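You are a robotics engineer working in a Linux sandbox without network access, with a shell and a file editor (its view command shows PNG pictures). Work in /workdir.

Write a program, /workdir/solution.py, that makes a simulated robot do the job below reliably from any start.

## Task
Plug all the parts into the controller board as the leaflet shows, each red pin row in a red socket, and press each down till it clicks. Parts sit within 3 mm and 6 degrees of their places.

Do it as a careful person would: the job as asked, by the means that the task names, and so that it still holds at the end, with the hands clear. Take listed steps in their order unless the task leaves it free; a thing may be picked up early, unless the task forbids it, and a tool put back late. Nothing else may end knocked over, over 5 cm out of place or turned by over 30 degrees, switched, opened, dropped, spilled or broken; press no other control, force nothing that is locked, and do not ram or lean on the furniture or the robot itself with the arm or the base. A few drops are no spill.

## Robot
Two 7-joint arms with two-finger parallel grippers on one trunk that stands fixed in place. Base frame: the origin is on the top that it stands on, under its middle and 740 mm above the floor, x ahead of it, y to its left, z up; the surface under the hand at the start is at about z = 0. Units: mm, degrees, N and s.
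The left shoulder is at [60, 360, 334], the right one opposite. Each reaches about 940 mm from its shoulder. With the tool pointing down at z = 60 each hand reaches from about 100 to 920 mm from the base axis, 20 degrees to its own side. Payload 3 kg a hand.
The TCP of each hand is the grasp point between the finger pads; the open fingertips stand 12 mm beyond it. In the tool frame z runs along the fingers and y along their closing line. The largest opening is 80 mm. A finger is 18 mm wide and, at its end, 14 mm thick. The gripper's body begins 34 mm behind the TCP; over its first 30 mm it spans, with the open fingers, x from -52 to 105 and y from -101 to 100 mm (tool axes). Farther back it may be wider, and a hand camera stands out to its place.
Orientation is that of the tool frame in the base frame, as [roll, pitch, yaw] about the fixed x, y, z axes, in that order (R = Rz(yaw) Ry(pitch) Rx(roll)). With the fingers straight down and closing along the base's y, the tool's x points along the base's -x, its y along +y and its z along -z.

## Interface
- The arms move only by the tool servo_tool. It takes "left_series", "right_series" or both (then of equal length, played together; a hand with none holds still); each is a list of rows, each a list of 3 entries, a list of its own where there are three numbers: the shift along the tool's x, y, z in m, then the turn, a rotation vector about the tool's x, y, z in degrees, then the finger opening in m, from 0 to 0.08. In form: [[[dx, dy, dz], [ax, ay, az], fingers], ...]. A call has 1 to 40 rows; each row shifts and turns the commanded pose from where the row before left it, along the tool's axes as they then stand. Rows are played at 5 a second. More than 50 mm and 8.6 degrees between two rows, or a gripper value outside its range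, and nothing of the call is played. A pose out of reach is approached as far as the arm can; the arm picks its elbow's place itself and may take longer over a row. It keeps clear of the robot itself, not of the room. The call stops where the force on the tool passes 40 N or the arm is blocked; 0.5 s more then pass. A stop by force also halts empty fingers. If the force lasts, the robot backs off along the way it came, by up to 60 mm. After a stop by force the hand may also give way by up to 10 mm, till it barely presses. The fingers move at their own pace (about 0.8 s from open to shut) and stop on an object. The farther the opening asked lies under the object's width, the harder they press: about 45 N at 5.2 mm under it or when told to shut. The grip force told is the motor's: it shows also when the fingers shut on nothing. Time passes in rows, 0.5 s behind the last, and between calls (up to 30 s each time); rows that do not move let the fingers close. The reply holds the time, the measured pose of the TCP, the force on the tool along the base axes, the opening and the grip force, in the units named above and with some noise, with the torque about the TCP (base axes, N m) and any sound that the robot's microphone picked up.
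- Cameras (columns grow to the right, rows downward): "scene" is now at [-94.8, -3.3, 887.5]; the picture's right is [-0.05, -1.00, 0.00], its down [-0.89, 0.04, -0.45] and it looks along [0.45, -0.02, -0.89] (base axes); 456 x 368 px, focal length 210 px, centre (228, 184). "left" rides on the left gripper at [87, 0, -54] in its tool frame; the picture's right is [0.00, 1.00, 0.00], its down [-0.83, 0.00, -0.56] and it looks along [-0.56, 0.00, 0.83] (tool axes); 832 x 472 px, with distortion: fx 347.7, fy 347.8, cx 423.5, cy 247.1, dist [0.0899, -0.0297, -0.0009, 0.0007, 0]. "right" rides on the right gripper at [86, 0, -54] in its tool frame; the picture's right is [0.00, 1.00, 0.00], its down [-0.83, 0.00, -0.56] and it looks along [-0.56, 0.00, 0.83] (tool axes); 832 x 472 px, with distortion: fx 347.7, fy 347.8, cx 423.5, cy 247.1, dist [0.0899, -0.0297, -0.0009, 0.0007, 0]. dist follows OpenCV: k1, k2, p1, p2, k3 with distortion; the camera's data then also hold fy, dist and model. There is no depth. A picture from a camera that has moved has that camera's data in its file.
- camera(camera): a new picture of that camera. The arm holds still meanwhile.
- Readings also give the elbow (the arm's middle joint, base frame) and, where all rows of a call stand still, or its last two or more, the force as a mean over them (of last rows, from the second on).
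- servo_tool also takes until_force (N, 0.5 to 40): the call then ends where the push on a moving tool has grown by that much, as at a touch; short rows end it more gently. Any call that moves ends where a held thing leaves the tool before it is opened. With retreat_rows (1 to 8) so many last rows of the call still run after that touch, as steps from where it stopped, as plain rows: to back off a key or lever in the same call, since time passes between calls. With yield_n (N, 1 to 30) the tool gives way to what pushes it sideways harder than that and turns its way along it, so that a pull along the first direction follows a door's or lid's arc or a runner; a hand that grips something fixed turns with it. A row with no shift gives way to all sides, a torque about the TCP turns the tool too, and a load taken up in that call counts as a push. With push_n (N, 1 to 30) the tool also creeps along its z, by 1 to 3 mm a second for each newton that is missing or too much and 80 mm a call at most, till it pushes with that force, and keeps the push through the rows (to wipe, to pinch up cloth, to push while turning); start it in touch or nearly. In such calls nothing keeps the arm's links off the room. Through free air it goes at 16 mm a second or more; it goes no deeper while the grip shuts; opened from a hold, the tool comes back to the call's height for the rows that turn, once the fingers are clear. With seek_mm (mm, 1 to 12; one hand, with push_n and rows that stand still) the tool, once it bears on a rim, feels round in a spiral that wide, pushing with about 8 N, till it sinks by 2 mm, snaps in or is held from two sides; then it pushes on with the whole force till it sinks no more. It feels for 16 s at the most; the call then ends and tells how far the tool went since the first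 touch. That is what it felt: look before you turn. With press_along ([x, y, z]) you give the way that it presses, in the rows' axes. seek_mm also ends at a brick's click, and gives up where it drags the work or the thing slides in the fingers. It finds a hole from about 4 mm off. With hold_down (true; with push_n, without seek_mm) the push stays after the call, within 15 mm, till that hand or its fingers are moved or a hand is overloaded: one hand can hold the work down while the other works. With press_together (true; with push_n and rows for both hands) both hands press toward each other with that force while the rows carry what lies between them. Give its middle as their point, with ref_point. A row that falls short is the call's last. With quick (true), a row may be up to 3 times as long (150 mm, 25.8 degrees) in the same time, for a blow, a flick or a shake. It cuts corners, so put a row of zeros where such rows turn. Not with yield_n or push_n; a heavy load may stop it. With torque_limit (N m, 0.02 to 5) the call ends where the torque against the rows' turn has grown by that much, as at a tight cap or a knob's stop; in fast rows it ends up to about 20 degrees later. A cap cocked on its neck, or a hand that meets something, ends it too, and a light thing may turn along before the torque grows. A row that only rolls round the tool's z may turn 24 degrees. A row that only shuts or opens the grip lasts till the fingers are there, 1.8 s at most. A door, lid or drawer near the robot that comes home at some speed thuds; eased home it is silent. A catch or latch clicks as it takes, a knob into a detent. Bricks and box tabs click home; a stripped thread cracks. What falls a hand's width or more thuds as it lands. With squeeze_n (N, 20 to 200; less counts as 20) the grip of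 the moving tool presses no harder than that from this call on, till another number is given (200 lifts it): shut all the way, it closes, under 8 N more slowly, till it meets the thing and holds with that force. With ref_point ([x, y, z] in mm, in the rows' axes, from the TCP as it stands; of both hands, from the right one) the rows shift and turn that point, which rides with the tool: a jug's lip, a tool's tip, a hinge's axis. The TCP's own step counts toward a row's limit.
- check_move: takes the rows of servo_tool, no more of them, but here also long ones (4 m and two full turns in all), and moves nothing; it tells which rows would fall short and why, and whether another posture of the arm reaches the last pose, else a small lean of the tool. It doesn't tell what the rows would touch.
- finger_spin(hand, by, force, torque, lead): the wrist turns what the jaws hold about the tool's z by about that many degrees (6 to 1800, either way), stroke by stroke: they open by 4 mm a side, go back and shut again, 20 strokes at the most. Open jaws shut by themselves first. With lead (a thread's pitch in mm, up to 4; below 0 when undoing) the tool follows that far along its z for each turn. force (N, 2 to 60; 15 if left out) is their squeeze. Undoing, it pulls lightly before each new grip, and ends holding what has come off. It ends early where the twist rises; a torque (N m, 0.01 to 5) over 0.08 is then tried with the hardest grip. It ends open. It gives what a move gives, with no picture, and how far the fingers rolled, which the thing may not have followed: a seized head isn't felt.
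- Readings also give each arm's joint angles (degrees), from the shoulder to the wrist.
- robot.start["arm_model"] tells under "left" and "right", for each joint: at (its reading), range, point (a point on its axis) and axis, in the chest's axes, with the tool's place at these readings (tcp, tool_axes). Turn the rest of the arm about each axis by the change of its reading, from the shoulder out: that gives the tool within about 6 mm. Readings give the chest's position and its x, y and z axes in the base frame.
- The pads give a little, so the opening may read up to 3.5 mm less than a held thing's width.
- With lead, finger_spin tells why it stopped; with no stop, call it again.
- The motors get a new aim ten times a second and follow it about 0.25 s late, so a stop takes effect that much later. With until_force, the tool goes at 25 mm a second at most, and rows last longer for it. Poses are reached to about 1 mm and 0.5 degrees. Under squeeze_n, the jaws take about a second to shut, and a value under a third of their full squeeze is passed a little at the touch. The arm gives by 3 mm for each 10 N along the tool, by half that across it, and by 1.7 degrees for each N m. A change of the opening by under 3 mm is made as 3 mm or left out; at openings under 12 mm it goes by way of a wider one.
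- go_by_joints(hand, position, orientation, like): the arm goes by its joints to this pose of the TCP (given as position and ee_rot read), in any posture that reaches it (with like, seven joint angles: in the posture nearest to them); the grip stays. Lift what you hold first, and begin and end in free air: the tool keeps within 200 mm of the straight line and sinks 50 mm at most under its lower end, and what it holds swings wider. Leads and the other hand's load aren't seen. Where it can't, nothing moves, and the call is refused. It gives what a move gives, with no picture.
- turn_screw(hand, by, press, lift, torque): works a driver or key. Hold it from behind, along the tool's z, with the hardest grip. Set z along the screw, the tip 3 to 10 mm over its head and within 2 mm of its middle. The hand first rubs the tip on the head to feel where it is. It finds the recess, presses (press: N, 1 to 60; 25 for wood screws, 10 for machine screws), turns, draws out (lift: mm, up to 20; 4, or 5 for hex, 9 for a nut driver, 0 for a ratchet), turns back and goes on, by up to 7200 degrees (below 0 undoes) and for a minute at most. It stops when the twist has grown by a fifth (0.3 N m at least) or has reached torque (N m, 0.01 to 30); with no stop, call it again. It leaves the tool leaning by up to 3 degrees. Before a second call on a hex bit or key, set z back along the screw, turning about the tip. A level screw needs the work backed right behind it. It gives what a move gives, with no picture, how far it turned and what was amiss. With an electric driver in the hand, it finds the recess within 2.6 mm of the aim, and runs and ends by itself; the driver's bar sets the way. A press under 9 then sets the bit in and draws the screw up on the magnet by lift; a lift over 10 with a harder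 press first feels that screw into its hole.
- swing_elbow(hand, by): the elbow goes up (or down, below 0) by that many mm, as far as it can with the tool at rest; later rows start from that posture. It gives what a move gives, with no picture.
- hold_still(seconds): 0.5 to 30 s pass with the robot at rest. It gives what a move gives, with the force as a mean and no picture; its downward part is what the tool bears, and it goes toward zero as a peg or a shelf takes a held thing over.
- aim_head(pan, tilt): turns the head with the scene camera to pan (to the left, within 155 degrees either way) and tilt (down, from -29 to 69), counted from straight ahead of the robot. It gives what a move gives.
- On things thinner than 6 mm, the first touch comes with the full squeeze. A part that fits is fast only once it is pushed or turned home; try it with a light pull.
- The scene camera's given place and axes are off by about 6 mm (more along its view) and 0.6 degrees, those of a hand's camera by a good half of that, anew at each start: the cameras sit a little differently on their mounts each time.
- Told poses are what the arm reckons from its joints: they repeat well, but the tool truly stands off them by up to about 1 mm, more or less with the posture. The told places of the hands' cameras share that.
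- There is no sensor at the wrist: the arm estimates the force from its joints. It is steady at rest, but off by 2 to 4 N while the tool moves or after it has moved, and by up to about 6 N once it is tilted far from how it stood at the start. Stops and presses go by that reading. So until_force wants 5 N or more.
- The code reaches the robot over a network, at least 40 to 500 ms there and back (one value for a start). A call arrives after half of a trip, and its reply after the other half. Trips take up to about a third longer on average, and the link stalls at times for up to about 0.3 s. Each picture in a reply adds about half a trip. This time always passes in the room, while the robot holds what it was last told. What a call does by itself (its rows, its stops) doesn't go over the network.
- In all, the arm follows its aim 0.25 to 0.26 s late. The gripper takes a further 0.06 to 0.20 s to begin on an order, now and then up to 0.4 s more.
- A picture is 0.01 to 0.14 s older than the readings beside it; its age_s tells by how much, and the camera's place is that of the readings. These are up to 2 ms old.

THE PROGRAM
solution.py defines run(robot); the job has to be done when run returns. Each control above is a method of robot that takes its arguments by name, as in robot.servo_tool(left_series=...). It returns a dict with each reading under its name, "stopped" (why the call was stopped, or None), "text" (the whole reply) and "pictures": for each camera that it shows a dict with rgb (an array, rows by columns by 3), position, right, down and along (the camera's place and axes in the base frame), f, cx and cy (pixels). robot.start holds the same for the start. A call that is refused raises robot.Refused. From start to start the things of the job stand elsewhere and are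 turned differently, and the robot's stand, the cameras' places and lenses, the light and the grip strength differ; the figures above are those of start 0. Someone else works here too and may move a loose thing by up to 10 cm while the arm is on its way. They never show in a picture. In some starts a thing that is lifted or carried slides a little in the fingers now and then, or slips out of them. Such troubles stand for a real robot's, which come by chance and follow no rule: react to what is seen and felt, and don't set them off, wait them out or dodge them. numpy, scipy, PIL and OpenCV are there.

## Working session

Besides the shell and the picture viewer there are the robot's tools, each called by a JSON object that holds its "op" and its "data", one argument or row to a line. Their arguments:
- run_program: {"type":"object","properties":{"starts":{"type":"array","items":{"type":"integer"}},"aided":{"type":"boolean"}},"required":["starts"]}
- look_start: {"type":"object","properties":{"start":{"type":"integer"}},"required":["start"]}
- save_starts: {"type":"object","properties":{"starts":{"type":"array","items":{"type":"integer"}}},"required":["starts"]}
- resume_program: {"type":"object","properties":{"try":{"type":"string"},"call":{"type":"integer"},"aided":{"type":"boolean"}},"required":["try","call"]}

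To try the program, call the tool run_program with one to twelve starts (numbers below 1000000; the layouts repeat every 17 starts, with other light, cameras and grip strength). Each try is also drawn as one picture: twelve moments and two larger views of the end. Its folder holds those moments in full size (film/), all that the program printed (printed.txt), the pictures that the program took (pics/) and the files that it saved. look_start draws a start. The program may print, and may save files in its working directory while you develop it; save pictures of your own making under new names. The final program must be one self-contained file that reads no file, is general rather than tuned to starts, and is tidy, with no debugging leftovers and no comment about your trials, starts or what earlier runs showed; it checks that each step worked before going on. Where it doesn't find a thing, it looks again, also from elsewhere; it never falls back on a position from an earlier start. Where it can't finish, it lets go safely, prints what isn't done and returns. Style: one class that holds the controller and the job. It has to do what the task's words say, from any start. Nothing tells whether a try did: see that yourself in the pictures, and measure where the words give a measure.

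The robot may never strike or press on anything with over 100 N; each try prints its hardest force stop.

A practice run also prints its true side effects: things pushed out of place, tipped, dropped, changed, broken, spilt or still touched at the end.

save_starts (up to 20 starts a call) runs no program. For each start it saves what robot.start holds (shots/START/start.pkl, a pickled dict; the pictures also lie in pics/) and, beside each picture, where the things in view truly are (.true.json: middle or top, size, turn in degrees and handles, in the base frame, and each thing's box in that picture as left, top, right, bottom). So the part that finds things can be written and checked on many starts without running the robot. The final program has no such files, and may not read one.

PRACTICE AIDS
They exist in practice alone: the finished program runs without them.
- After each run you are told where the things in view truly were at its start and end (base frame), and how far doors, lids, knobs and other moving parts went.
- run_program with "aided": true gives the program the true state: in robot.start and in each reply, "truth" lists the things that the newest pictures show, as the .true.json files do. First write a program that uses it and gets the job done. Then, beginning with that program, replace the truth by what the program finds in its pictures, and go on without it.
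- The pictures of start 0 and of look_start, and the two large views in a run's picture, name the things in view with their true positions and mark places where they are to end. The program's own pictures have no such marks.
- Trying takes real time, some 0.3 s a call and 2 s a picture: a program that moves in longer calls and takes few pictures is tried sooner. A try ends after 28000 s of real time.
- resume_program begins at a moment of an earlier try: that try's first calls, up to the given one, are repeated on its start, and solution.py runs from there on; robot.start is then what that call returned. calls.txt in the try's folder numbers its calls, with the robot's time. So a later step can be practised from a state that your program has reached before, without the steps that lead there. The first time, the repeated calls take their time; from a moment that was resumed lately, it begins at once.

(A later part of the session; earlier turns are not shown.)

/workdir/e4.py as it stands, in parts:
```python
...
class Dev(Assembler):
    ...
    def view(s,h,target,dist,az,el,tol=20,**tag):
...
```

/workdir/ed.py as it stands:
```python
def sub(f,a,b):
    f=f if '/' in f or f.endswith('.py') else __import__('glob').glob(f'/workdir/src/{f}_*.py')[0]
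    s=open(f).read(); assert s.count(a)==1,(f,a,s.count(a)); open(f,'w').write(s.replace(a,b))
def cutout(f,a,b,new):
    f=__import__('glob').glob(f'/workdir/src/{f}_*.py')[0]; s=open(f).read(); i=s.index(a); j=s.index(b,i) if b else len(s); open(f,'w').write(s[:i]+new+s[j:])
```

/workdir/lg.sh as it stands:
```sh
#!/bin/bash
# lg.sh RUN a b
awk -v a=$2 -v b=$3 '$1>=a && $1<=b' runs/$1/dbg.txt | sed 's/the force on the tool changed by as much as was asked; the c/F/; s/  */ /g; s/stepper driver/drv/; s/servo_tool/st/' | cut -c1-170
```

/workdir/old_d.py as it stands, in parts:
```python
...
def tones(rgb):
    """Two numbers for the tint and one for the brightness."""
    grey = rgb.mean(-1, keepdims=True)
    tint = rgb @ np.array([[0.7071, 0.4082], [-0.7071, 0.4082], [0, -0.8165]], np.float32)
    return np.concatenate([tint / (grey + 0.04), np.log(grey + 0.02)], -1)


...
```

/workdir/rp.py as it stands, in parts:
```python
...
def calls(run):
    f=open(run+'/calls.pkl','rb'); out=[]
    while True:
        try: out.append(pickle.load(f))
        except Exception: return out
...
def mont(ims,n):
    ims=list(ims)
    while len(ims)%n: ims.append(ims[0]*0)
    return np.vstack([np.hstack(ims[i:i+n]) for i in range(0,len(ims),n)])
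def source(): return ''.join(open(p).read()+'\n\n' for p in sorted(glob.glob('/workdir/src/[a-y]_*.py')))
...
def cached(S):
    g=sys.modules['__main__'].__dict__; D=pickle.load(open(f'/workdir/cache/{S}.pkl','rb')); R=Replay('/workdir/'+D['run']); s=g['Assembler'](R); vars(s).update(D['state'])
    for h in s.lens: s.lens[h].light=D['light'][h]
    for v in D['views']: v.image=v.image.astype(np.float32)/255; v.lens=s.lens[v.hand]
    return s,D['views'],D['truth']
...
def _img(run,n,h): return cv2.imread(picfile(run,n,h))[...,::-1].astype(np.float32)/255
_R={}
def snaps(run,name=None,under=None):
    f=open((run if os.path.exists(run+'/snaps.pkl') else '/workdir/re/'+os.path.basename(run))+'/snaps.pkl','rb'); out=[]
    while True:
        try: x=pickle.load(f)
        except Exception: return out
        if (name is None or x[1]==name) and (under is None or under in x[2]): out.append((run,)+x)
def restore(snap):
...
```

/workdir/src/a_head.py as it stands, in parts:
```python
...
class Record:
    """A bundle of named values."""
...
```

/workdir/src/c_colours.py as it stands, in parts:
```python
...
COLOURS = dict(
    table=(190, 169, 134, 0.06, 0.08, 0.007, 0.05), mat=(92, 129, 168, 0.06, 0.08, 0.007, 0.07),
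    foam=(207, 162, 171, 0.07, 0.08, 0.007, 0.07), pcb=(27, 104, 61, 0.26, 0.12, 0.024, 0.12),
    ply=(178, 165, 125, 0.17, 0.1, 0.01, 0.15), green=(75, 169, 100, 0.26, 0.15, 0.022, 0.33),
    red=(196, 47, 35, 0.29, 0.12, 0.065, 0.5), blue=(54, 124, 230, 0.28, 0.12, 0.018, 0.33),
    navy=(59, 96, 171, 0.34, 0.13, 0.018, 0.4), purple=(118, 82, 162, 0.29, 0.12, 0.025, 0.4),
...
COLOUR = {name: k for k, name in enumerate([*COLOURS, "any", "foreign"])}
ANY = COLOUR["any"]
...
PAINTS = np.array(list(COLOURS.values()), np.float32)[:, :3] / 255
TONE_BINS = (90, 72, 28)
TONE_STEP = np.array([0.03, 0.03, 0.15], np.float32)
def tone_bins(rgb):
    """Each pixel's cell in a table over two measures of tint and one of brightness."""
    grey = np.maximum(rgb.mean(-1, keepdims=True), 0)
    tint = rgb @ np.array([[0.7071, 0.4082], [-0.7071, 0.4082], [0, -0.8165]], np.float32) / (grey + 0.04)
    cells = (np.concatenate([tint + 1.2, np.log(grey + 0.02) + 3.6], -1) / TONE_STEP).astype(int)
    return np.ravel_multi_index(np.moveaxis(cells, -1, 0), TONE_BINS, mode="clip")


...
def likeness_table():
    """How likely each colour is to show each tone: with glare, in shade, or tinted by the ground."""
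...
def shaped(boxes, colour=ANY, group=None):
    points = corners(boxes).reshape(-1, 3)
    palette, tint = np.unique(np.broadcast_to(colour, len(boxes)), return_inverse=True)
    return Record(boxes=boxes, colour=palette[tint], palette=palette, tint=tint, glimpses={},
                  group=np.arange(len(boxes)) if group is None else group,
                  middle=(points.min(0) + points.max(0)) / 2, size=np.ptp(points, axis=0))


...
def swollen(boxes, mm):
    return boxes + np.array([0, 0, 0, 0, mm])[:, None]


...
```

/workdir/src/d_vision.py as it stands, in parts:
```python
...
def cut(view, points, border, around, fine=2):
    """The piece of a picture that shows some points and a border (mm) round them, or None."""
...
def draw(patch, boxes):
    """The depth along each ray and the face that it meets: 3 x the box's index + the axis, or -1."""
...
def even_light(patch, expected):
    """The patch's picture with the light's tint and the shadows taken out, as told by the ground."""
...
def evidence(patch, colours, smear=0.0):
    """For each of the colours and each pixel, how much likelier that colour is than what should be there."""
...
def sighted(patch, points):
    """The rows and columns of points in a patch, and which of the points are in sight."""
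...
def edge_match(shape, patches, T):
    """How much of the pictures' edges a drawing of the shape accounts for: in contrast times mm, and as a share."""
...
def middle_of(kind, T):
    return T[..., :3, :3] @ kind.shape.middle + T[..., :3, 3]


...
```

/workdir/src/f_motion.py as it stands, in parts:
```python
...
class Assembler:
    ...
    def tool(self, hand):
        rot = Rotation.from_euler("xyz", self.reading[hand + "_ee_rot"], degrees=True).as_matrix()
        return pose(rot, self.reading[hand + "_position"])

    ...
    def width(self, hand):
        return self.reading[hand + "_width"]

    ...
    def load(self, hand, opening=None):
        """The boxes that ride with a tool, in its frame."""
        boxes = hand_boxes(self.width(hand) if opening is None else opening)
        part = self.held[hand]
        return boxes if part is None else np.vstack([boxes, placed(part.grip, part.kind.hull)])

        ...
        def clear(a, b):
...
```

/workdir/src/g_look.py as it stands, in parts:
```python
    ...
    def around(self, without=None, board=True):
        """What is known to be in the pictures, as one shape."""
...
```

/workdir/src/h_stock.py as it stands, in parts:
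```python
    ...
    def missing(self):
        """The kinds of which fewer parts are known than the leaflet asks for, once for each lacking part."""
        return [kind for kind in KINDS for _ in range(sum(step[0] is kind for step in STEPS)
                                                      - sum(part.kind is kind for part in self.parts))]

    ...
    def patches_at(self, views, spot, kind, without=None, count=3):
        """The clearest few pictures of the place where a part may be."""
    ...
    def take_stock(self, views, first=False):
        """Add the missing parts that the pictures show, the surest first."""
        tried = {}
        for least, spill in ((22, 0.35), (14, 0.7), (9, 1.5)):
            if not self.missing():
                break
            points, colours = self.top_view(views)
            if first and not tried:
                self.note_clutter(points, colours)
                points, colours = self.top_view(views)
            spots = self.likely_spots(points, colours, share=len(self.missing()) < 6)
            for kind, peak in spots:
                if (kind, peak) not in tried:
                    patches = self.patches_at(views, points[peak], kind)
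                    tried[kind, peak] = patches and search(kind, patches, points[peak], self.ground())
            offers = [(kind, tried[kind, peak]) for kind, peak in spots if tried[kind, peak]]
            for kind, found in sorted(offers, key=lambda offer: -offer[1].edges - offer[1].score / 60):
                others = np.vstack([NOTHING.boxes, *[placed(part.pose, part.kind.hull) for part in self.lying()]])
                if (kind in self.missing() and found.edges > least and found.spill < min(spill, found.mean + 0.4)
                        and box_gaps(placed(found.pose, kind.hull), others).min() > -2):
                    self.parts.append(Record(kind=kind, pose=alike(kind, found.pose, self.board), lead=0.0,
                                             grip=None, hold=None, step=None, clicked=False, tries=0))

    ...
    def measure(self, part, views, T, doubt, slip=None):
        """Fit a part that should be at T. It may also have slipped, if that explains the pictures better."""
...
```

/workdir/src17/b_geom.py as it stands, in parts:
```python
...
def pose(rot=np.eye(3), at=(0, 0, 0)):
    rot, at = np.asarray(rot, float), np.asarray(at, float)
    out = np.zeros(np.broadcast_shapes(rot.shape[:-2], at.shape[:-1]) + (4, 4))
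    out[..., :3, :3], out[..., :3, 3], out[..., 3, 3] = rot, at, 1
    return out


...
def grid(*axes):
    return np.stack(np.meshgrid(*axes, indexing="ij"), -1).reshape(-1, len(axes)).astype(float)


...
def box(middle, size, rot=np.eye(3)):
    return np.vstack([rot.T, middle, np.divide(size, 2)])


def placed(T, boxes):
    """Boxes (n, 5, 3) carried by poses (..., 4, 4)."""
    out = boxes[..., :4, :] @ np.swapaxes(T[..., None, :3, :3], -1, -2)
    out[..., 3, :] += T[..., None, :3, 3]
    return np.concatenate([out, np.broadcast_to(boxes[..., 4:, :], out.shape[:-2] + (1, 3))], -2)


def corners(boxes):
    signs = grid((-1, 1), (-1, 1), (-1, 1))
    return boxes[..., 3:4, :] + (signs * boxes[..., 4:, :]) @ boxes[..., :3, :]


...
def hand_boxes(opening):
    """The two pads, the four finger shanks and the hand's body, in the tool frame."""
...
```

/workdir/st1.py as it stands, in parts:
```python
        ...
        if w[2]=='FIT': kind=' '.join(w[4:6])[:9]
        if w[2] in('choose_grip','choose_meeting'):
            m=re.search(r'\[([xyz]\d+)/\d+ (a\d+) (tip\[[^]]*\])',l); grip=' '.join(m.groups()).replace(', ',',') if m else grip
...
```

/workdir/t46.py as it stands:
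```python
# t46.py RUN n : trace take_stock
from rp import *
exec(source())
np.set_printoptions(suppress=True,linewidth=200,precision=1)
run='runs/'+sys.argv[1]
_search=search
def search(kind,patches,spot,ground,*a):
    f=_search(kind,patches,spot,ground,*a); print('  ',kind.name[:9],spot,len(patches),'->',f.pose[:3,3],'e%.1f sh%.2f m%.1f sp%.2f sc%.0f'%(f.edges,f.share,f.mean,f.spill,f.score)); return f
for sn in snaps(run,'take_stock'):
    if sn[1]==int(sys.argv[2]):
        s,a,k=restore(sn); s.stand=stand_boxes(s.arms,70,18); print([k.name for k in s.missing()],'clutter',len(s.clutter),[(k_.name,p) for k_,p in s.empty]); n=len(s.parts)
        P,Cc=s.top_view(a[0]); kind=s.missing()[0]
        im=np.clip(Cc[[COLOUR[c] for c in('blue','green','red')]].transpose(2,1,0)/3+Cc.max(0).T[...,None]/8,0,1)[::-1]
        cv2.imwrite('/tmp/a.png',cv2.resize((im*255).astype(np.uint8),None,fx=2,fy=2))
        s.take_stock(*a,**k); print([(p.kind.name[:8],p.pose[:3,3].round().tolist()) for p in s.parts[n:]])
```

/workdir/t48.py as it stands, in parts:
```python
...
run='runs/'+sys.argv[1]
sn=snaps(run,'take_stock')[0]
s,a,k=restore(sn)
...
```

View /tmp/a.png

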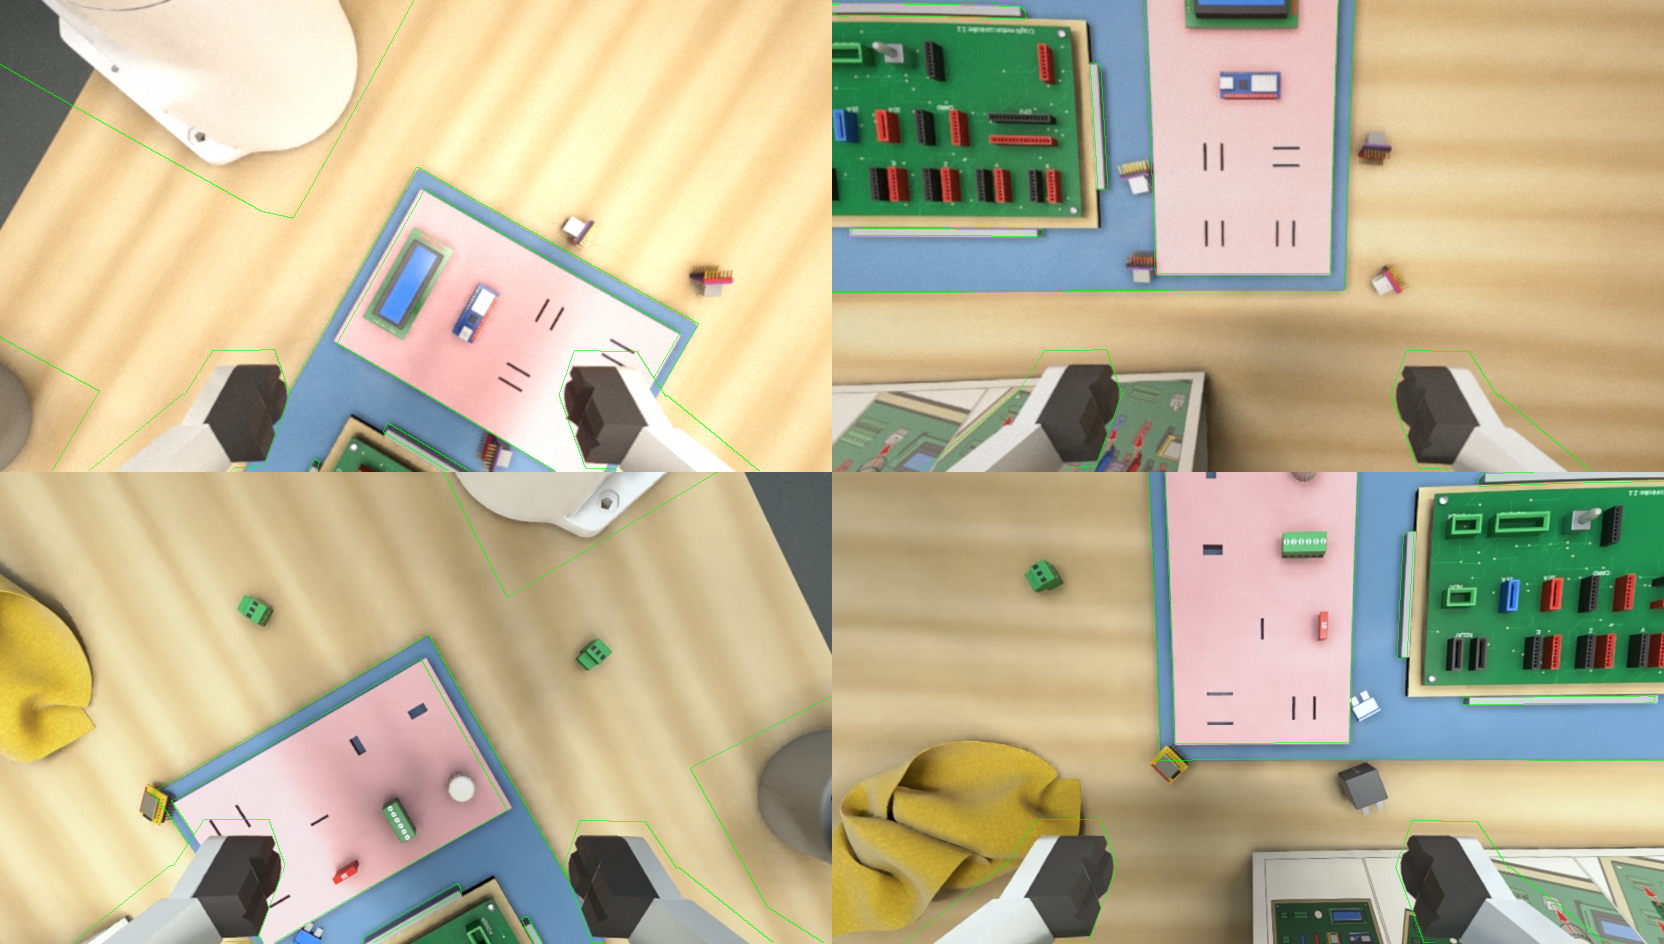

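```bash
cd /workdir && export OMP_NUM_THREADS=1 OPENBLAS_NUM_THREADS=1 && PYTHONPATH=. python3 - <<'E'
from ed import *
sub('h','share=len(self.missing()) < 6','share=bool(tried) or len(self.missing()) < 6')
E
time python3 t46.py 017_start49 40 > /tmp/o.txt; wc -l /tmp/o.txt; tail -1 /tmp/o.txt;  python3 t46.py 017_start51 430 | cut -c1-170
```

```text
89 /tmp/o.txt
[('display', [247.0, 262.0, 19.0]), ('relay', [489.0, -98.0, 13.0]), ('long ter', [300.0, -153.0, 19.0]), ('stepper ', [363.0, 181.0, 19.0]), ('stepper ', [432.0, 184.0, 18.0]), ('short te', [109.0, -186.0, 7.0]), ('stepper ', [350.0, 364.0, 8.0]), ('red fuse', [356.0, -138.0, 19.0]), ('processo', [303.0, 268.0, 18.0]), ('stepper ', [447.0, 383.0, 8.0]), ('blue fus', [411.0, -104.0, 12.0]), ('knob', [246.0, -152.0, 18.0]), ('short te', [318.0, -350.0, 7.0]), ('card rea', [453.0, -251.0, 6.0])]
['card reader'] clutter 47 []
   card read [352.6  84.2  34.3] 2 -> [376.2  85.   34.7] e3.6 sh0.43 m-2.1 sp0.37 sc-86
   card read [ 300.8 -143.8   26.5] 1 -> [ 297.2 -141.8   36.5] e24.8 sh0.50 m-1.9 sp0.08 sc-423
   card read [368.6  70.2  34.3] 2 -> [374.6  93.1  36. ] e2.6 sh0.47 m-2.6 sp0.34 sc-98
[]
real	1m53.494s
user	1m53.248s
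sys	0m0.216s
```

```bash
cd /workdir && export OMP_NUM_THREADS=1 OPENBLAS_NUM_THREADS=1 && cat > t49.py <<'E'
# t49.py RUN n x y z : the views of a take_stock round a point, with the known things drawn
from rp import *
exec(source())
np.set_printoptions(suppress=True,linewidth=200,precision=1)
run='runs/'+sys.argv[1]
sn=[x for x in snaps(run,'take_stock') if x[1]==int(sys.argv[2])][0]
s,a,k=restore(sn); spot=np.array(sys.argv[3:6],float)
print([(p.kind.name[:7],p.pose[:3,3].round().tolist(),bool(p.step)) for p in s.parts if np.linalg.norm(p.pose[:3,3]-spot)<70])
ims=[]
for v in a[0]:
    p=cut(v,corners(box(spot,[60]*3)),3,s.around(),1)
    if p is None: continue
    z=400/max(p.image.shape[:2]); im=cv2.resize(p.image,None,fx=z,fy=z,interpolation=cv2.INTER_CUBIC); ex=cv2.resize(p.expected.astype(np.uint8),im.shape[1::-1],interpolation=cv2.INTER_NEAREST)==ANY
    e=(np.diff(ex,axis=0)[:,1:])|(np.diff(ex,axis=1)[1:]); im[:-1,:-1][e]=[0,1,1]
    o=np.zeros((400,400,3),np.uint8); o[:im.shape[0],:im.shape[1]]=(np.clip(im,0,1)[...,::-1]*255); ims.append(o)
cv2.imwrite('/tmp/a.png',mont(ims[:6],3))
E
python3 t49.py 017_start51 430 356 76 34; ./lg.sh 017_start51 395 450
```

```text
[('stepper', [375.0, 121.0, 33.0], True), ('stepper', [375.0, 86.0, 33.0], True), ('stepper', [376.0, 51.0, 33.0], True), ('stepper', [376.0, 16.0, 33.0], True)]
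 396 710.5 reach dz 0.0
 397 711.6 grasp right w 25.1 31.1 F [-1.0, -0.1, 2.5] short [-0.6, 0.2, 0.5]
 403 717.6 measure 2 d [-0.4, 0.3, 0.0] 1.4 deg e33.5 sh0.63 m-0.3 sp0.4 seen0.94 lead965
 403 717.6 hand_over left [card reader -14 5] -> right (7.4)
 403 717.6 choose_meeting right [x26/39 a1 tip[0, 8, 2] sk0 c1.2] (2)
 411 732.4 measure 2 d [0.1, 0.0, 0.1] 0.6 deg e41.1 sh0.59 m0.5 sp0.4 seen1.05 lead1214
 411 732.4 measure 1 d [0.1, 0.0, -0.0] 0.0 deg e43.4 sh0.61 m1.2 sp0.2 seen1.03 lead1669
 414 738.6 reach dz 0.0
 415 739.7 grasp left w 25.1 30.6 F [3.1, -1.5, -0.5] short [0.1, -0.0, -0.4]
 421 745.9 measure 2 d [-0.2, 0.2, -0.2] 0.2 deg e43.3 sh0.58 m-0.8 sp0.2 seen1.05 lead1384
 421 745.9 hand_over right [card reader -14 5] -> left (3.3)
 422 749.4 ! go_by_joints the held thing left the tool; the commanded pose is now the 
 422 749.4 travel SETBACK it slips out of the fingers
 422 749.4 plug_in SETBACK it slips out of the fingers
 422 749.4 fit SETBACK it slips out of the fingers
 430 759.6 take_stock [view view] -> None (6.0)
 430 759.6 forget card reader [360.4, 39.5, 85.8] -> None (6.1)
 430 759.6 empty_hands -> None (6.1)
 430 759.6 FIT 4 card reader
 438 779.3 find_kit [view view] -> True (3.0)
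 448 798.0 calibrate left -> [view view view] (4.4)
```

View /tmp/a.png

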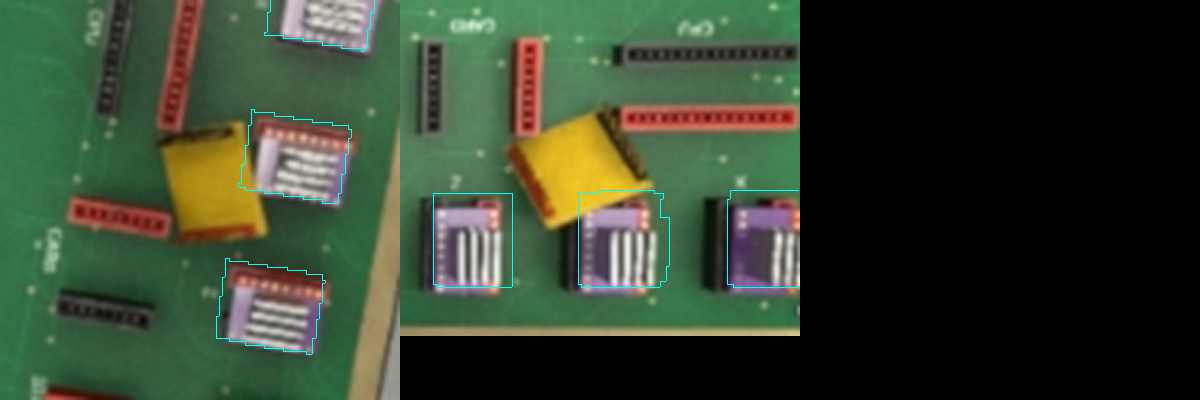

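```bash
cd /workdir && export OMP_NUM_THREADS=1 OPENBLAS_NUM_THREADS=1 && cat > t50.py <<'E'
from rp import *
exec(source())
np.set_printoptions(suppress=True,linewidth=200,precision=2)
sn=[x for x in snaps('runs/017_start51','take_stock') if x[1]==430][0]
s,a,k=restore(sn); spot=np.array([356,76,34.])
for v in a[0]:
    p=cut(v,corners(box(spot,[30]*3)),3,s.around(),1)
    L=evidence(p,range(len(COLOUR))); ev=even_light(p,p.expected)
    y,x,_=sighted(p,spot+grid((-4,0,4),(0,),(0,)))
    print(v.lens.light,(p.image[y,x]*255).round(),(ev[y,x]*255).round(),{c:L[k][y,x].round(1).tolist() for c,k in COLOUR.items() if L[k][y,x].max()>-1},p.expected[y,x],p.usual[y,x], likeness_table()[COLOUR['yellow']][p.tones[y,x]])
E
python3 t50.py
```

```text
[ 0.1   0.07 -0.01] [[172. 138.  21.]
 [182. 147.  24.]
 [184. 150.  25.]] [[155. 128.  21.]
 [164. 136.  24.]
 [166. 139.  25.]] {'foreign': [2.299999952316284, 2.299999952316284, 2.299999952316284]} [3 3 3] [-2.3 -2.3 -2.3] [-5.11 -3.83 -3.83]
[ 0.1   0.07 -0.01] [[228. 185.  35.]
 [234. 190.  36.]
 [238. 194.  37.]] [[205. 172.  35.]
 [211. 176.  36.]
 [214. 180.  37.]] {'foreign': [2.299999952316284, 2.299999952316284, 2.299999952316284]} [3 3 3] [-2.3 -2.3 -2.3] [-3.4 -3.4 -3.4]
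```

```bash
cd /workdir && export OMP_NUM_THREADS=1 OPENBLAS_NUM_THREADS=1 && cat > t51.py <<'E'
# collect evened pixel samples per colour under confident fits
from rp import *
exec(source())
import rp
out=[]
rng=np.random.default_rng(0)
for S in map(int,sys.argv[2:]):
    run=f'runs/017_start{S}'; SN=snaps(run,'measure')
    for sn in [SN[i] for i in np.unique(np.linspace(0,len(SN)-1,45).astype(int))]:
        s,a,k=restore(sn); part=a[0]
        try: f=s.measure(*a,**k)
        except Setback: continue
        if f.share<.45 or f.edges<8: continue
        sh=part.kind.shape
        for p in f.patches:
            ev=even_light(p,p.expected[::2,::2]); d,face=draw(p,placed(f.pose,sh.boxes))
            col=np.where((face>=0)&(d<p.hidden),sh.colour[face//3],-1).astype(np.float32)
            K=np.ones((5,5),np.uint8); ok=((cv2.erode(col,K)==cv2.dilate(col,K))&(col>=0))[::2,::2]
            c=col[::2,::2][ok].astype(int); px=ev[ok]
            for cc in np.unique(c):
                i=rng.permutation(np.nonzero(c==cc)[0])[:150]
                out.append((S,p.view.hand,part.kind.name,cc,px[i].astype(np.float32),part.pose is None))
    rp._R.clear()
pickle.dump(out,open(sys.argv[1],'wb'))
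E
(python3 t51.py /tmp/px1.pkl 41 42 43 44 45 46 &  python3 t51.py /tmp/px2.pkl 47 48 49 50 51 52; wait) 2>&1 | tail; ls -la /tmp/px?.pkl
```

```text
Traceback (most recent call last):
  File "/workdir/t51.py", line 9, in <module>
    for sn in [SN[i] for i in np.unique(np.linspace(0,len(SN)-1,45).astype(int))]:
               ~~^^^
IndexError: list index out of range
Traceback (most recent call last):
  File "/workdir/t51.py", line 9, in <module>
    for sn in [SN[i] for i in np.unique(np.linspace(0,len(SN)-1,45).astype(int))]:
               ~~^^^
IndexError: list index out of rangels: cannot access '/tmp/px?.pkl': No such file or directory
```

```bash
cd /workdir && export OMP_NUM_THREADS=1 OPENBLAS_NUM_THREADS=1 && sed -i "s/    for sn in \[SN\[i\] for i in np.unique(np.linspace(0,len(SN)-1,45).astype(int))\]:/    for sn in [SN[i] for i in np.unique(np.linspace(0,len(SN)-1,45).astype(int)) if SN]:/" t51.py && (python3 t51.py /tmp/px1.pkl 41 42 43 44 45 46 &  python3 t51.py /tmp/px2.pkl 47 48 49 50 51 52; wait) 2>&1 | tail; cat > t52.py <<'E'
from rp import *
exec(source())
np.set_printoptions(suppress=True,linewidth=200,precision=2)
D=pickle.load(open('/tmp/px1.pkl','rb'))+pickle.load(open('/tmp/px2.pkl','rb'))
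names=list(COLOUR); L=likeness_table()
for c in sorted({d[3] for d in D}):
    print(names[c],COLOURS[names[c]])
    for held in (0,1):
        row=[]
        for key in sorted({d[:2] for d in D if d[3]==c}):
            px=[d[4] for d in D if d[3]==c and d[:2]==key and d[5]==held]
            if px: px=np.vstack(px); row.append('%.1f'%np.clip(L[c][tone_bins(px)],-5,3).mean())
        px=np.vstack([d[4] for d in D if d[3]==c and d[5]==held]+[np.zeros((1,3))])
        print('   ',held,len(px),(np.median(px,0)*255).round(),' '.join(row))
E
python3 t52.py
```

```text
pcb (27, 104, 61, 0.26, 0.12, 0.024, 0.12)
    0 1351 [25. 66. 40.] -0.2 1.8 -1.3 -0.5 -1.0 0.4
    1 901 [ 7. 31. 15.] -4.1 -1.0 -4.3 -3.6 -2.9
green (75, 169, 100, 0.26, 0.15, 0.022, 0.33)
    0 2251 [ 50. 105.  59.] 1.0 -0.4 1.2 -0.8 0.1 2.1 0.8
    1 3451 [53. 98. 57.] -1.2 0.2 0.5 0.0 -0.4 0.9 0.3 0.6
red (196, 47, 35, 0.29, 0.12, 0.065, 0.5)
    0 5474 [132.  47.  41.] 1.0 0.6 -0.5 0.2 0.2 -1.8 -0.4 -1.6 -2.4 -0.2 -0.2 -0.2 -0.6 -1.5
    1 13335 [78. 30. 25.] -0.8 -0.3 -2.0 -1.5 0.4 -1.8 -2.7 -0.8 -1.5 -1.9 -1.4 -1.4 -1.1 -1.8
blue (54, 124, 230, 0.28, 0.12, 0.018, 0.33)
    0 3451 [ 41.  81. 147.] 1.9 1.8 -0.4 1.8 -0.5 1.5 -1.0 1.1 2.0
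    1 4201 [37. 58. 95.] 0.5 -1.4 -2.2 -0.4 0.1 -0.9 -0.3 -1.9 -0.5 0.1 -0.7
navy (59, 96, 171, 0.34, 0.13, 0.018, 0.4)
    0 2288 [ 47.  77. 141.] 1.0 1.0 1.7 1.2 2.2 0.7 0.4
    1 751 [23. 34. 47.] -2.3 -2.3 -2.3 -2.4
purple (118, 82, 162, 0.29, 0.12, 0.025, 0.4)
    0 6571 [70. 49. 80.] 1.2 -0.5 0.7 -0.4 1.4 1.5 0.6 -2.6 -1.9 -1.3 1.1 -2.1 0.2 -0.1
    1 11914 [43. 29. 49.] -2.3 -2.5 -2.8 -2.4 -1.8 -2.6 -2.7 -0.8 -2.9 -1.8 -2.1 -1.0 -1.2
yellow (222, 189, 53, 0.29, 0.14, 0.016, 0.2)
    0 751 [189. 156.  47.] -1.0 -0.2 2.8 2.8 1.5
    1 3751 [119.  89.  34.] -2.0 -3.6 -3.8 -3.8 -1.0 -1.8 0.8 -1.6 0.6 -0.2
gold (172, 130, 73, 0.38, 0.15, 0.07, 0.35)
    0 155 [188. 154.  80.] 0.2 1.2 0.2 -1.5 1.7 2.2
    1 4283 [99. 81. 49.] 0.2 -0.8 -1.5 -0.5 -3.7 -1.4 -3.4 -0.0 -0.5 0.3 -1.3 0.2 -0.5
black (54, 55, 55, 0.19, 0.2, 0.042, 0.25)
    0 6606 [48. 51. 51.] 0.6 0.9 0.2 0.8 1.2 -1.3 -0.5 0.4 1.2 0.5 0.9 -3.6 -3.6 0.3
    1 11852 [33. 31. 28.] -1.2 -1.7 -1.1 0.3 0.3 -0.3 -1.1 -0.6 -0.3 -0.2 0.9 -2.8 0.3 0.5
slate (121, 125, 129, 0.26, 0.13, 0.013, 0.4)
    0 751 [40. 42. 43.] -1.5 2.3 -0.1 -1.4
    1 901 [68. 66. 67.] 1.1 0.6 2.7 0.7
metal (172, 179, 185, 0.42, 0.24, 0.016, 0.25)
    0 13040 [133. 136. 131.] 1.1 2.3 0.9 1.5 1.4 1.4 0.1 0.9 2.6 1.9 0.9 0.7 0.5 1.7
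    1 22538 [92. 91. 89.] 0.1 0.5 -0.0 0.2 -1.6 1.0 -0.2 1.4 0.1 0.9 0.5 0.4 0.1 1.5
white (238, 236, 233, 0.25, 0.13, 0.01, 0.55)
    0 601 [193. 195. 191.] 0.2 1.8 1.8
    1 1 [0. 0. 0.] 
```

```bash
cd /workdir && export OMP_NUM_THREADS=1 OPENBLAS_NUM_THREADS=1 && cat > t53.py <<'E'
# pixel samples from survey and inspection pictures
from rp import *
exec(source())
import rp
out=[]; rng=np.random.default_rng(0)
def grab(S,s,part,patches,T,tag):
    sh=part.kind.shape
    for p in patches:
        if edge_match(sh,[p],T)[1]<.4: continue
        ev=even_light(p,p.expected[::2,::2]); d,face=draw(p,placed(T,sh.boxes))
        col=np.where((face>=0)&(d<p.hidden),sh.colour[face//3],-1).astype(np.float32)
        K=np.ones((5,5),np.uint8); ok=((cv2.erode(col,K)==cv2.dilate(col,K))&(col>=0))[::2,::2]
        c=col[::2,::2][ok].astype(int); px=ev[ok]
        for cc in np.unique(c):
            i=rng.permutation(np.nonzero(c==cc)[0])[:100]
            out.append((S,p.view.hand,part.kind.name,cc,px[i].astype(np.float32),tag))
for run in sys.argv[2:]:
    S=int(run.split('start')[1]); TS=snaps(run,'take_stock')
    if not TS: continue
    _,a0,_=restore(TS[0]); V=a0[0]; C=calls(run)
    for sn in snaps(run,'choose_grip'):
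        s,a,k=restore(sn); part=a[0]; spot=middle_of(part.kind,part.pose); views=[]
        for n in range(sn[1],sn[1]-12,-1):
            if C[n][0]=='camera' and len(views)<2:
                h=C[n][1]['camera']; s.reading=C[n-1][2]
                views.append(Record(lens=s.lens[h],image=rp._img(os.path.abspath(run),n,h),hand=h,pose=s.tool(h)@s.mount[h],robot=shaped(placed(s.tool(h),swollen(hand_boxes(s.width(h)+2.5)[:6],1)))))
        grab(S,s,part,s.patches_at(views,spot,part.kind,part),part.pose,2)
        if part.tries==0: grab(S,s,part,s.patches_at(V,spot,part.kind,part),part.pose,3)
    rp._R.clear()
pickle.dump(out,open(sys.argv[1],'wb'))
E
(python3 t53.py /tmp/px3.pkl runs/017_start4[1-6] &  python3 t53.py /tmp/px4.pkl runs/017_start4[7-9] runs/017_start5?; wait) 2>&1 | tail -5; sed -i "s/^D=.*/D=sum([pickle.load(open(f'\/tmp\/px{k}.pkl','rb')) for k in (1,2,3,4)],[])/; s/for held in (0,1):/for held in (2,3):/" t52.py; python3 t52.py
```

```text
pcb (27, 104, 61, 0.26, 0.12, 0.024, 0.12)
    2 1101 [ 63. 123.  83.] 2.7 2.6 2.0 1.5 2.1 2.1 1.8 2.6 2.2
    3 1701 [ 64. 127.  83.] 2.6 2.2 1.6 1.8 2.6 2.1 0.9 0.6 2.2
green (75, 169, 100, 0.26, 0.15, 0.022, 0.33)
    2 2401 [ 81. 166. 102.] 2.2 1.5 2.2 1.4 1.5 1.2 1.8
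    3 2533 [ 92. 173. 112.] -0.2 2.1 1.9 2.4 0.9 1.8 2.2
red (196, 47, 35, 0.29, 0.12, 0.065, 0.5)
    2 5810 [181.  64.  58.] 0.9 1.2 0.4 1.1 1.3 -0.0 0.1 0.6 0.7 0.9 0.2 0.9 0.1 -0.1
    3 2506 [183.  59.  51.] 1.4 1.4 0.4 1.4 1.0 1.5 0.7 1.6 0.6 0.8 -0.2 0.4 -0.9 0.4
blue (54, 124, 230, 0.28, 0.12, 0.018, 0.33)
    2 4101 [ 66. 123. 222.] 2.1 2.5 2.8 2.6 0.3 0.3 2.6 1.5 2.7 1.7 2.3 2.8
    3 3401 [ 68. 128. 223.] 2.8 2.9 2.7 2.7 3.0 1.0 3.0 1.5 2.3 1.0 2.8 1.2
navy (59, 96, 171, 0.34, 0.13, 0.018, 0.4)
    2 1401 [ 55.  82. 147.] 1.4 0.8 1.8 2.6 1.7 2.4 1.9 1.5
    3 1627 [ 70.  92. 152.] 1.8 2.4 1.8 2.0 0.5 1.3 1.5 2.0
purple (118, 82, 162, 0.29, 0.12, 0.025, 0.4)
    2 4904 [102.  71. 129.] 0.4 2.3 -2.3 -0.3 0.1 1.6 1.2 1.5 -1.7 -3.2 0.3 0.8 1.2 0.9
    3 2143 [103.  70. 129.] 2.5 0.9 0.6 -1.2 2.6 0.8 1.3 2.2 -1.0 -0.4 -0.8 -0.6 -0.8 1.7
yellow (222, 189, 53, 0.29, 0.14, 0.016, 0.2)
    2 1301 [221. 190.  67.] 2.0 2.0 2.7 0.1 2.7 2.8 0.4 -0.6 1.8 1.9
    3 1366 [213. 181.  55.] 0.9 1.3 2.1 0.4 1.0 2.7 2.9 2.1 -2.4 -0.6
gold (172, 130, 73, 0.38, 0.15, 0.07, 0.35)
    2 492 [169. 140.  75.] 1.7 0.7 0.8 2.0 1.1 0.8 -1.0 1.3 0.7 1.5 2.1
    3 323 [119.  95.  48.] 1.0 1.0 0.0 -0.6 1.2 0.9 -0.0 -0.7 0.9 0.4 0.9 1.1
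black (54, 55, 55, 0.19, 0.2, 0.042, 0.25)
    2 7781 [63. 64. 66.] 0.6 1.6 1.1 1.4 0.8 1.3 0.3 1.3 1.2 0.9 0.6 1.4 1.7 0.9
    3 4977 [65. 62. 67.] 1.4 1.0 1.5 1.2 1.2 -0.3 0.4 -0.9 0.3 -0.2 0.5 -2.0 0.8 -0.5
slate (121, 125, 129, 0.26, 0.13, 0.013, 0.4)
    2 901 [120. 114. 120.] 1.9 1.8 1.7 2.1 2.7 1.8
    3 1001 [147. 142. 143.] 2.8 2.6 2.7 2.7 1.9 2.5 2.9
metal (172, 179, 185, 0.42, 0.24, 0.016, 0.25)
    2 14548 [173. 174. 180.] 1.8 2.1 1.0 2.4 1.3 1.1 1.1 1.6 2.2 2.4 1.6 1.9 1.6 2.2
    3 10751 [167. 165. 164.] 1.9 0.7 1.4 1.8 1.9 1.3 0.7 0.8 2.3 1.3 2.0 0.3 2.3 2.1
white (238, 236, 233, 0.25, 0.13, 0.01, 0.55)
    2 201 [252. 247. 247.] 2.7 2.8
    3 201 [267. 267. 266.] 2.9 2.9
```

```bash
cd /workdir && export OMP_NUM_THREADS=1 OPENBLAS_NUM_THREADS=1 && cat > t54.py <<'E'
from rp import *
exec(source())
np.set_printoptions(suppress=True,linewidth=200,precision=3)
D=sum([pickle.load(open(f'/tmp/px{k}.pkl','rb')) for k in (1,2,3,4)],[])
names=list(COLOUR); N=40000; r=np.random.default_rng(0)
u=r.random((N,5)); gr=PAINTS[r.integers(0,4,N)]; lap=r.laplace(size=(N,5)); ex=r.exponential(size=(N,2)); nrm=r.normal(size=(N,1))
def table(p,G):
    paint=np.clip(p[:3],1,255)/255; gloss,shading,stray,sides=np.abs(p[3:]); sat,ps,depth=G
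    side=u[:,:1]<sides
    tint=(gr/gr.mean(1,keepdims=True))**(side*u[:,1:2])
    light=np.exp(shading*lap[:,:1]-side*u[:,2:3]-(u[:,3:4]<ps)*depth*u[:,4:5]+stray*lap[:,1:4])
    rgb=(paint**2.2+gloss**2.2*ex[:,:1]**1.5)**(1/2.2)*light*tint
    rgb=rgb+(rgb-rgb.mean(1,keepdims=True))*sat*nrm
    counts=np.bincount(tone_bins(rgb),minlength=np.prod(TONE_BINS)).reshape(TONE_BINS)
    return np.log(gaussian_filter((counts/(N*TONE_STEP.prod())).astype(np.float32),0.5+8*stray).ravel()+.005)
W={0:.12,1:.1,2:.39,3:.39}
def data(c):
    B,w=[],[]
    for t in W:
        px=[d[4] for d in D if d[3]==c and d[5]==t]
        if px: px=np.vstack(px); B.append(tone_bins(px)); w.append(np.full(len(px),W[t]/len(px)))
    w=np.concatenate(w); return np.concatenate(B),w/w.sum()
cols=[COLOUR[n] for n in 'green red blue navy purple yellow gold black slate metal white'.split()]
DD={c:data(c) for c in cols}
sc=lambda c,p,G: table(p,G)[DD[c][0]]@DD[c][1]
P={c:np.array(COLOURS[names[c]],float) for c in cols}
if sys.argv[1]=='g':
    for G in [(0,0,0),(.05,0,0),(.1,0,0),(.15,0,0),(.1,.15,1.5),(.1,.3,1.5),(.1,.2,2),(.1,.3,1)]:
        v=np.array([sc(c,P[c],G) for c in cols]); print(G,v.round(2),v.mean().round(3))
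else:
    G=eval(sys.argv[2])
    for c in cols[int(sys.argv[1])::2]:
        p=P[c]; b=b0=sc(c,p,G); st=np.array([5,5,5,.04,.03,.004,.08])
        for k in range(260):
            q=p+st*r.normal(size=7)*(r.random(7)<.4)*(1-k/350); v=sc(c,q,G)-.004*(((q-P[c])/st)**2).sum()/4
            if v>b: p,b=q,v
        print(names[c],P[c],'->',p,'%.2f %.2f'%(b0,sc(c,p,G)))
E
python3 t54.py g
```

```text
(0, 0, 0) [1.77 0.49 2.03 1.33 0.35 1.36 0.31 0.75 2.53 2.02 3.95] 1.536
(0.05, 0, 0) [1.78 0.49 2.04 1.37 0.4  1.75 0.33 0.76 2.53 2.02 3.95] 1.584
(0.1, 0, 0) [1.78 0.49 1.99 1.4  0.47 1.87 0.38 0.77 2.53 2.04 3.95] 1.608
(0.15, 0, 0) [1.75 0.48 1.92 1.41 0.5  1.87 0.42 0.78 2.53 2.06 3.94] 1.605
(0.1, 0.15, 1.5) [1.75 0.48 2.02 1.51 0.62 1.93 0.36 0.76 2.65 2.07 3.84] 1.637
(0.1, 0.3, 1.5) [1.68 0.43 1.97 1.49 0.64 1.89 0.31 0.71 2.62 2.05 3.71] 1.591
(0.1, 0.2, 2) [1.71 0.45 1.98 1.5  0.6  1.9  0.31 0.73 2.63 2.04 3.79] 1.604
(0.1, 0.3, 1) [1.71 0.47 1.98 1.5  0.64 1.91 0.38 0.74 2.61 2.08 3.73] 1.615
```

```bash
cd /workdir && export OMP_NUM_THREADS=1 OPENBLAS_NUM_THREADS=1 && (python3 t54.py 0 "(.1,.15,1.5)" > /tmp/o0 & python3 t54.py 1 "(.1,.15,1.5)" > /tmp/o1; wait); cat /tmp/o0 /tmp/o1 | sed 's/  */ /g'; ls *.py | tr '\n' ' '
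```

```text
green [ 75. 169. 100. 0.26 0.15 0.022 0.33 ] -> [ 74.825 171.803 100.878 0.27 0.055 0.016 0.322] 1.75 1.86
blue [ 54. 124. 230. 0.28 0.12 0.018 0.33 ] -> [ 56.222 121.757 225.017 0.281 0.042 0.01 0.147] 2.02 2.23
purple [118. 82. 162. 0.29 0.12 0.025 0.4 ] -> [111.69 71.686 151.289 0.251 0.058 0.031 0.406] 0.62 0.90
gold [172. 130. 73. 0.38 0.15 0.07 0.35] -> [158.088 124.955 49.673 0.263 0.135 0.034 0.189] 0.36 1.41
slate [121. 125. 129. 0.26 0.13 0.013 0.4 ] -> [120.888 122.622 128.141 0.335 0.168 0.007 0.409] 2.65 2.76
white [238. 236. 233. 0.25 0.13 0.01 0.55] -> [236.197 235.365 234.407 0.39 0.05 0.005 0.201] 3.84 4.25
red [196. 47. 35. 0.29 0.12 0.065 0.5 ] -> [192.329 47.51 38.503 0.249 0.04 0.063 0.379] 0.48 0.58
navy [ 59. 96. 171. 0.34 0.13 0.018 0.4 ] -> [ 51.893 90.382 171.585 0.261 0.122 0.009 0.342] 1.51 1.75
yellow [222. 189. 53. 0.29 0.14 0.016 0.2 ] -> [220.261 185.471 43.894 0.278 0.072 0.008 0.186] 1.93 2.16
black [54. 55. 55. 0.19 0.2 0.042 0.25 ] -> [55.067 54.042 56.876 0.207 0.126 0.056 0.248] 0.76 0.93
metal [172. 179. 185. 0.42 0.24 0.016 0.25 ] -> [172.4 176.791 182.926 0.4 0.21 0.021 0.287] 2.07 2.13
base.py build.py col.py col2.py dev.py e1.py e2.py e3.py e4.py e5.py e6.py e7.py ed.py fb.py ff.py fit.py fp.py he.py kin.py m1.py m2.py mkcache.py mock.py mont.py old_c.py old_d.py redo.py rp.py seed.py sh.py shapes0.py smoke.py solution.py st1.py t1.py t10.py t11.py t12.py t13.py t14.py t15.py t16.py t17.py t18.py t19.py t2.py t20.py t21.py t22.py t23.py t24.py t25.py t26.py t27.py t28.py t29.py t3.py t30.py t31.py t32.py t33.py t34.py t35.py t36.py t37.py t38.py t39.py t4.py t40.py t41.py t42.py t43.py t44.py t45.py t46.py t47.py t48.py t49.py t5.py t50.py t51.py t52.py t53.py t54.py t6.py t7.py t8.py t9.py util.py v1.py vm.py vp.py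 vz.py 
```

```bash
cd /workdir && grep -l "take_stock" t*.py m*.py | tr '\n' ' '; for f in $(grep -l "take_stock" t*.py | head -8); do echo "== $f"; head -c 900 $f; done | head -90
```

```text
t29.py t42.py t43.py t46.py t48.py t49.py t50.py t53.py t6.py == t29.py
from rp import *
exec(source())
np.set_printoptions(suppress=True,linewidth=200,precision=2)
_ls=least_squares
def least_squares(f,x,**k):
    r=_ls(f,x,**k); print('   x',r.x[:3],np.degrees(r.x[3:6]),'res t %.2f r %.2f'%tuple(np.sqrt((r.fun[:18].reshape(3,2,3)**2).mean((0,2)))),r.fun[24:]); return r
out={}
for run in sorted(glob.glob('runs/014_*')):
    s,a,k=restore(snaps(run,'take_stock')[0]); R=s.robot; V=a[0]; old={h:s.mount[h].copy() for h in HANDS}; s.mount=Assembler(R).mount; s.glide=lambda *a,**k:0
    for h in HANDS:
        N=iter([v.n for v in V[:6] if v.hand==h]); s.look_at=lambda *a,**k:view_at(s,R,next(N)); print(run[-2:],h); s.calibrate(h); print('   board',s.board[:3,3],'vs old',(inverse(old[h])@s.mount[h])[:3,3])
    out[run]=s.mount
pickle.dump(out,open('mount14.pkl','wb'))
== t42.py
from rp import *
import resource,tracemalloc,time
exec(source())
print('base',rss())
R=Replay('runs/017_start42'); s=Assembler(R); print('init',rss())
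tracemalloc.start()
def wrap(o,n):
    f=getattr(o,n) if not isinstance(o,dict) else o[n]
    def g(*a,**k):
        c=tracemalloc.get_traced_memory()[0]; tracemalloc.reset_peak(); r=f(*a,**k); p=(tracemalloc.get_traced_memory()[1]-c)>>20
        P[n]=max(P.get(n,0),p); return r
    if isinstance(o,dict): o[n]=g
    else: setattr(o,n,g)
P={}
for n in ('point_gaps','box_gaps','first_hit','rate','patch_of','evidence','solve_arm','pull','likeness_table','glimpses','grips_of','judge'): wrap(globals(),n)
try:
    V=s.get_bearings(); print('bear',rss(),tracemalloc.get_traced_memory()[0]>>20,P)
    s.take_stock(V,Tru== t43.py
from rp import *
exec(source())
np.set_printoptions(suppress=True,linewidth=200,precision=1)
run='runs/'+sys.argv[1]
for sn in snaps(run,'take_stock'):
    s,a,k=restore(sn); L=inverse(s.mat)@s.leaflet
    print(sn[1],'mat',s.mat[:3,3],'leaflet',s.leaflet[:3,3],'rel',L[:3,3],np.degrees(np.arctan2(L[1,0],L[0,0])).round(1),len(s.clutter),[k.name for k in s.missing()][:4])
    if sn[1]==int(sys.argv[2]):
        P,Cc=s.top_view(a[0]); kind=s.missing()[0]
        heat=blur(Cc[kind.shape.palette].max(0)+Cc[kind.shape.colour[0]],kind.shape.size.max()/10)
        im=np.hstack([Cc.max(0)/3,heat/3]).T[::-1]
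        cv2.imwrite('/tmp/a.png',cv2.resize((np.clip(im,0,1)*255).astype(np.uint8),None,fx=1.6,fy=1.6)); print(heat.max(),P[np.unravel_index(heat.argmax(),heat.shape)])
== t46.py
# t46.py RUN n : trace take_stock
from rp import *
exec(source())
np.set_printoptions(suppress=True,linewidth=200,precision=1)
run='runs/'+sys.argv[1]
_search=search
def search(kind,patches,spot,ground,*a):
    f=_search(kind,patches,spot,ground,*a); print('  ',kind.name[:9],spot,len(patches),'->',f.pose[:3,3],'e%.1f sh%.2f m%.1f sp%.2f sc%.0f'%(f.edges,f.share,f.mean,f.spill,f.score)); return f
for sn in snaps(run,'take_stock'):
    if sn[1]==int(sys.argv[2]):
        s,a,k=restore(sn); s.stand=stand_boxes(s.arms,70,18); print([k.name for k in s.missing()],'clutter',len(s.clutter),[(k_.name,p) for k_,p in s.empty]); n=len(s.parts)
        P,Cc=s.top_view(a[0]); kind=s.missing()[0]
        im=np.clip(Cc[[COLOUR[c] for c in('blue','green','red')]].transpose(2,1,0)/3+Cc.max(0).T[...,None]/8,0,1)[::-1]
        cv2.imwrite('/tmp/a.png',cv2.resize((im*255).astype(np.uint8),None,fx=2,fy=2))
  == t48.py
from rp import *
exec(source())
np.set_printoptions(suppress=True,linewidth=200,precision=1)
run='runs/'+sys.argv[1]
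sn=snaps(run,'take_stock')[0]
s,a,k=restore(sn)
print(inverse(s.board)@s.mat)
V=a[0][-4:]
ims=[]
for v in V:
    p=whole_picture(v,joined((s.mat,TABLE),(s.mat,TRAY)))
    e=(np.diff(p.expected,axis=0)[:,1:]!=0)|(np.diff(p.expected,axis=1)[1:]!=0)
    im=v.image.copy(); im[:-1,:-1][e]=im[:-1,:-1][e]*.4+np.array([0,.6,0])
    ims.append((im[...,::-1]*255).astype(np.uint8))
cv2.imwrite('/tmp/a.png',mont(ims,2))
== t49.py
# t49.py RUN n x y z : the views of a take_stock round a point, with the known things drawn
from rp import *
exec(source())
np.set_printoptions(suppress=True,linewidth=200,precision=1)
run='runs/'+sys.argv[1]
sn=[x for x in snaps(run,'take_stock') if x[1]==int(sys.argv[2])][0]
s,a,k=restore(sn); spot=np.array(sys.argv[3:6],float)
print([(p.kind.name[:7],p.pose[:3,3].round().tolist(),bool(p.step)) for p in s.parts if np.linalg.norm(p.pose[:3,3]-spot)<70])
ims=[]
for v in a[0]:
    p=cut(v,corners(box(spot,[60]*3)),3,s.around(),1)
    if p is None: continue
```

```bash
cd /workdir && export OMP_NUM_THREADS=1 OPENBLAS_NUM_THREADS=1 && cat t6.py | head -30; python3 - <<'E'
from rp import *
exec(source())
s,v,t=cached(32)
print(t[0])
E
```

```text
from rp import *
import multiprocessing as mp,time
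exec(source()); np.set_printoptions(linewidth=200,suppress=True)
KN={'stepper driver':DRIVER,'processor module':PROCESSOR,'card reader':CARD,'display module':DISPLAY,'heater relay':RELAY,'red fuse':RED_FUSE,'blue fuse':BLUE_FUSE,'short terminal plug':SHORT_PLUG,'long terminal plug':LONG_PLUG,'menu knob':KNOB}
def one(S):
    global LOG; LOG=[]
    s,V,truth=cached(S); t0=time.time(); s.take_stock(V,True); out=[f'{S}: {len(s.parts)} parts, clutter {len(s.clutter)}, {time.time()-t0:.0f}s, missing {[k.name for k in s.missing()]}']; ims=[]; log=[]
    for p in s.parts:
        m=middle_of(p.kind,p.pose); t=min([t for t in truth if KN.get(t['name']) is p.kind],key=lambda t:np.linalg.norm(t['centre']-m)); d=m-t['centre']
        yaw=np.degrees(np.arctan2(p.pose[1,0],p.pose[0,0])); tilt=angle(p.pose[:3,2],UP); f=p.seen
        Rt=None; dy=(yaw-t['yaw']+180/len(p.kind.twins))%(360/len(p.kind.twins))-180/len(p.kind.twins)
        line=f"  {S} {p.kind.name[:9]} {np.round(t['centre']).astype(int)} d{np.round(d,1)} tilt {tilt:.0f}/{t['tilt']} dyaw {dy:.0f} L{int(f.level)} m{f.mean:.1f} sp{f.spill:.1f} mg{getattr(f,'margin',0):.0f}"; log.append(line)
        if np.abs(d).max()>3.5 or abs(tilt-t['tilt'])>12 or (abs(dy)>12 and p.kind is not KNOB and abs(p.pose[2,0])<.8):
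            out.append(line); P=[q.view for q in s.patches_at(V,m,p.kind,p)] or V[:1]; im=np.hstack([show(q,p.kind.shape,p.pose,s.around(p),130,border=6) for q in (P*3)[:2]]); cv2.putText(im,f'{S} {p.kind.name[:5]}',(2,12),0,.45,(0,255,255)); ims.append(im)
    pickle.dump(dict(parts=[(p.kind.name,p.pose) for p in s.parts],clutter=s.clutter),open(f'cache/{S}_parts.pkl','wb'))
    pickle.dump(([(l,k.name,p,f and {a:b for a,b in vars(f).items()},f and middle_of(k,f.pose)) for l,k,p,f in LOG],truth),open(f'cache/{S}_offers.pkl','wb'))
    return '\n'.join(out),ims,log
with mp.Pool(2) as p: R=p.map(one,[int(a) for a in sys.argv[1:]] or range(18,35),1)
print('\n'.join(r[0] for r in R)); cv2.imwrite('pics/t.png',mont(sum([r[1] for r in R],[]),6)); open('t6.log','w').write('\n'.join(sum([r[2] for r in R],[])))
{'name': 'stepper driver', 'centre': [450.0, 379.0, 7.0], 'size': [15.0, 20.0, 22.0], 'yaw': 123.0, 'tilt': 105, 'foot_top_z': [-3.0, 18.0]}
```

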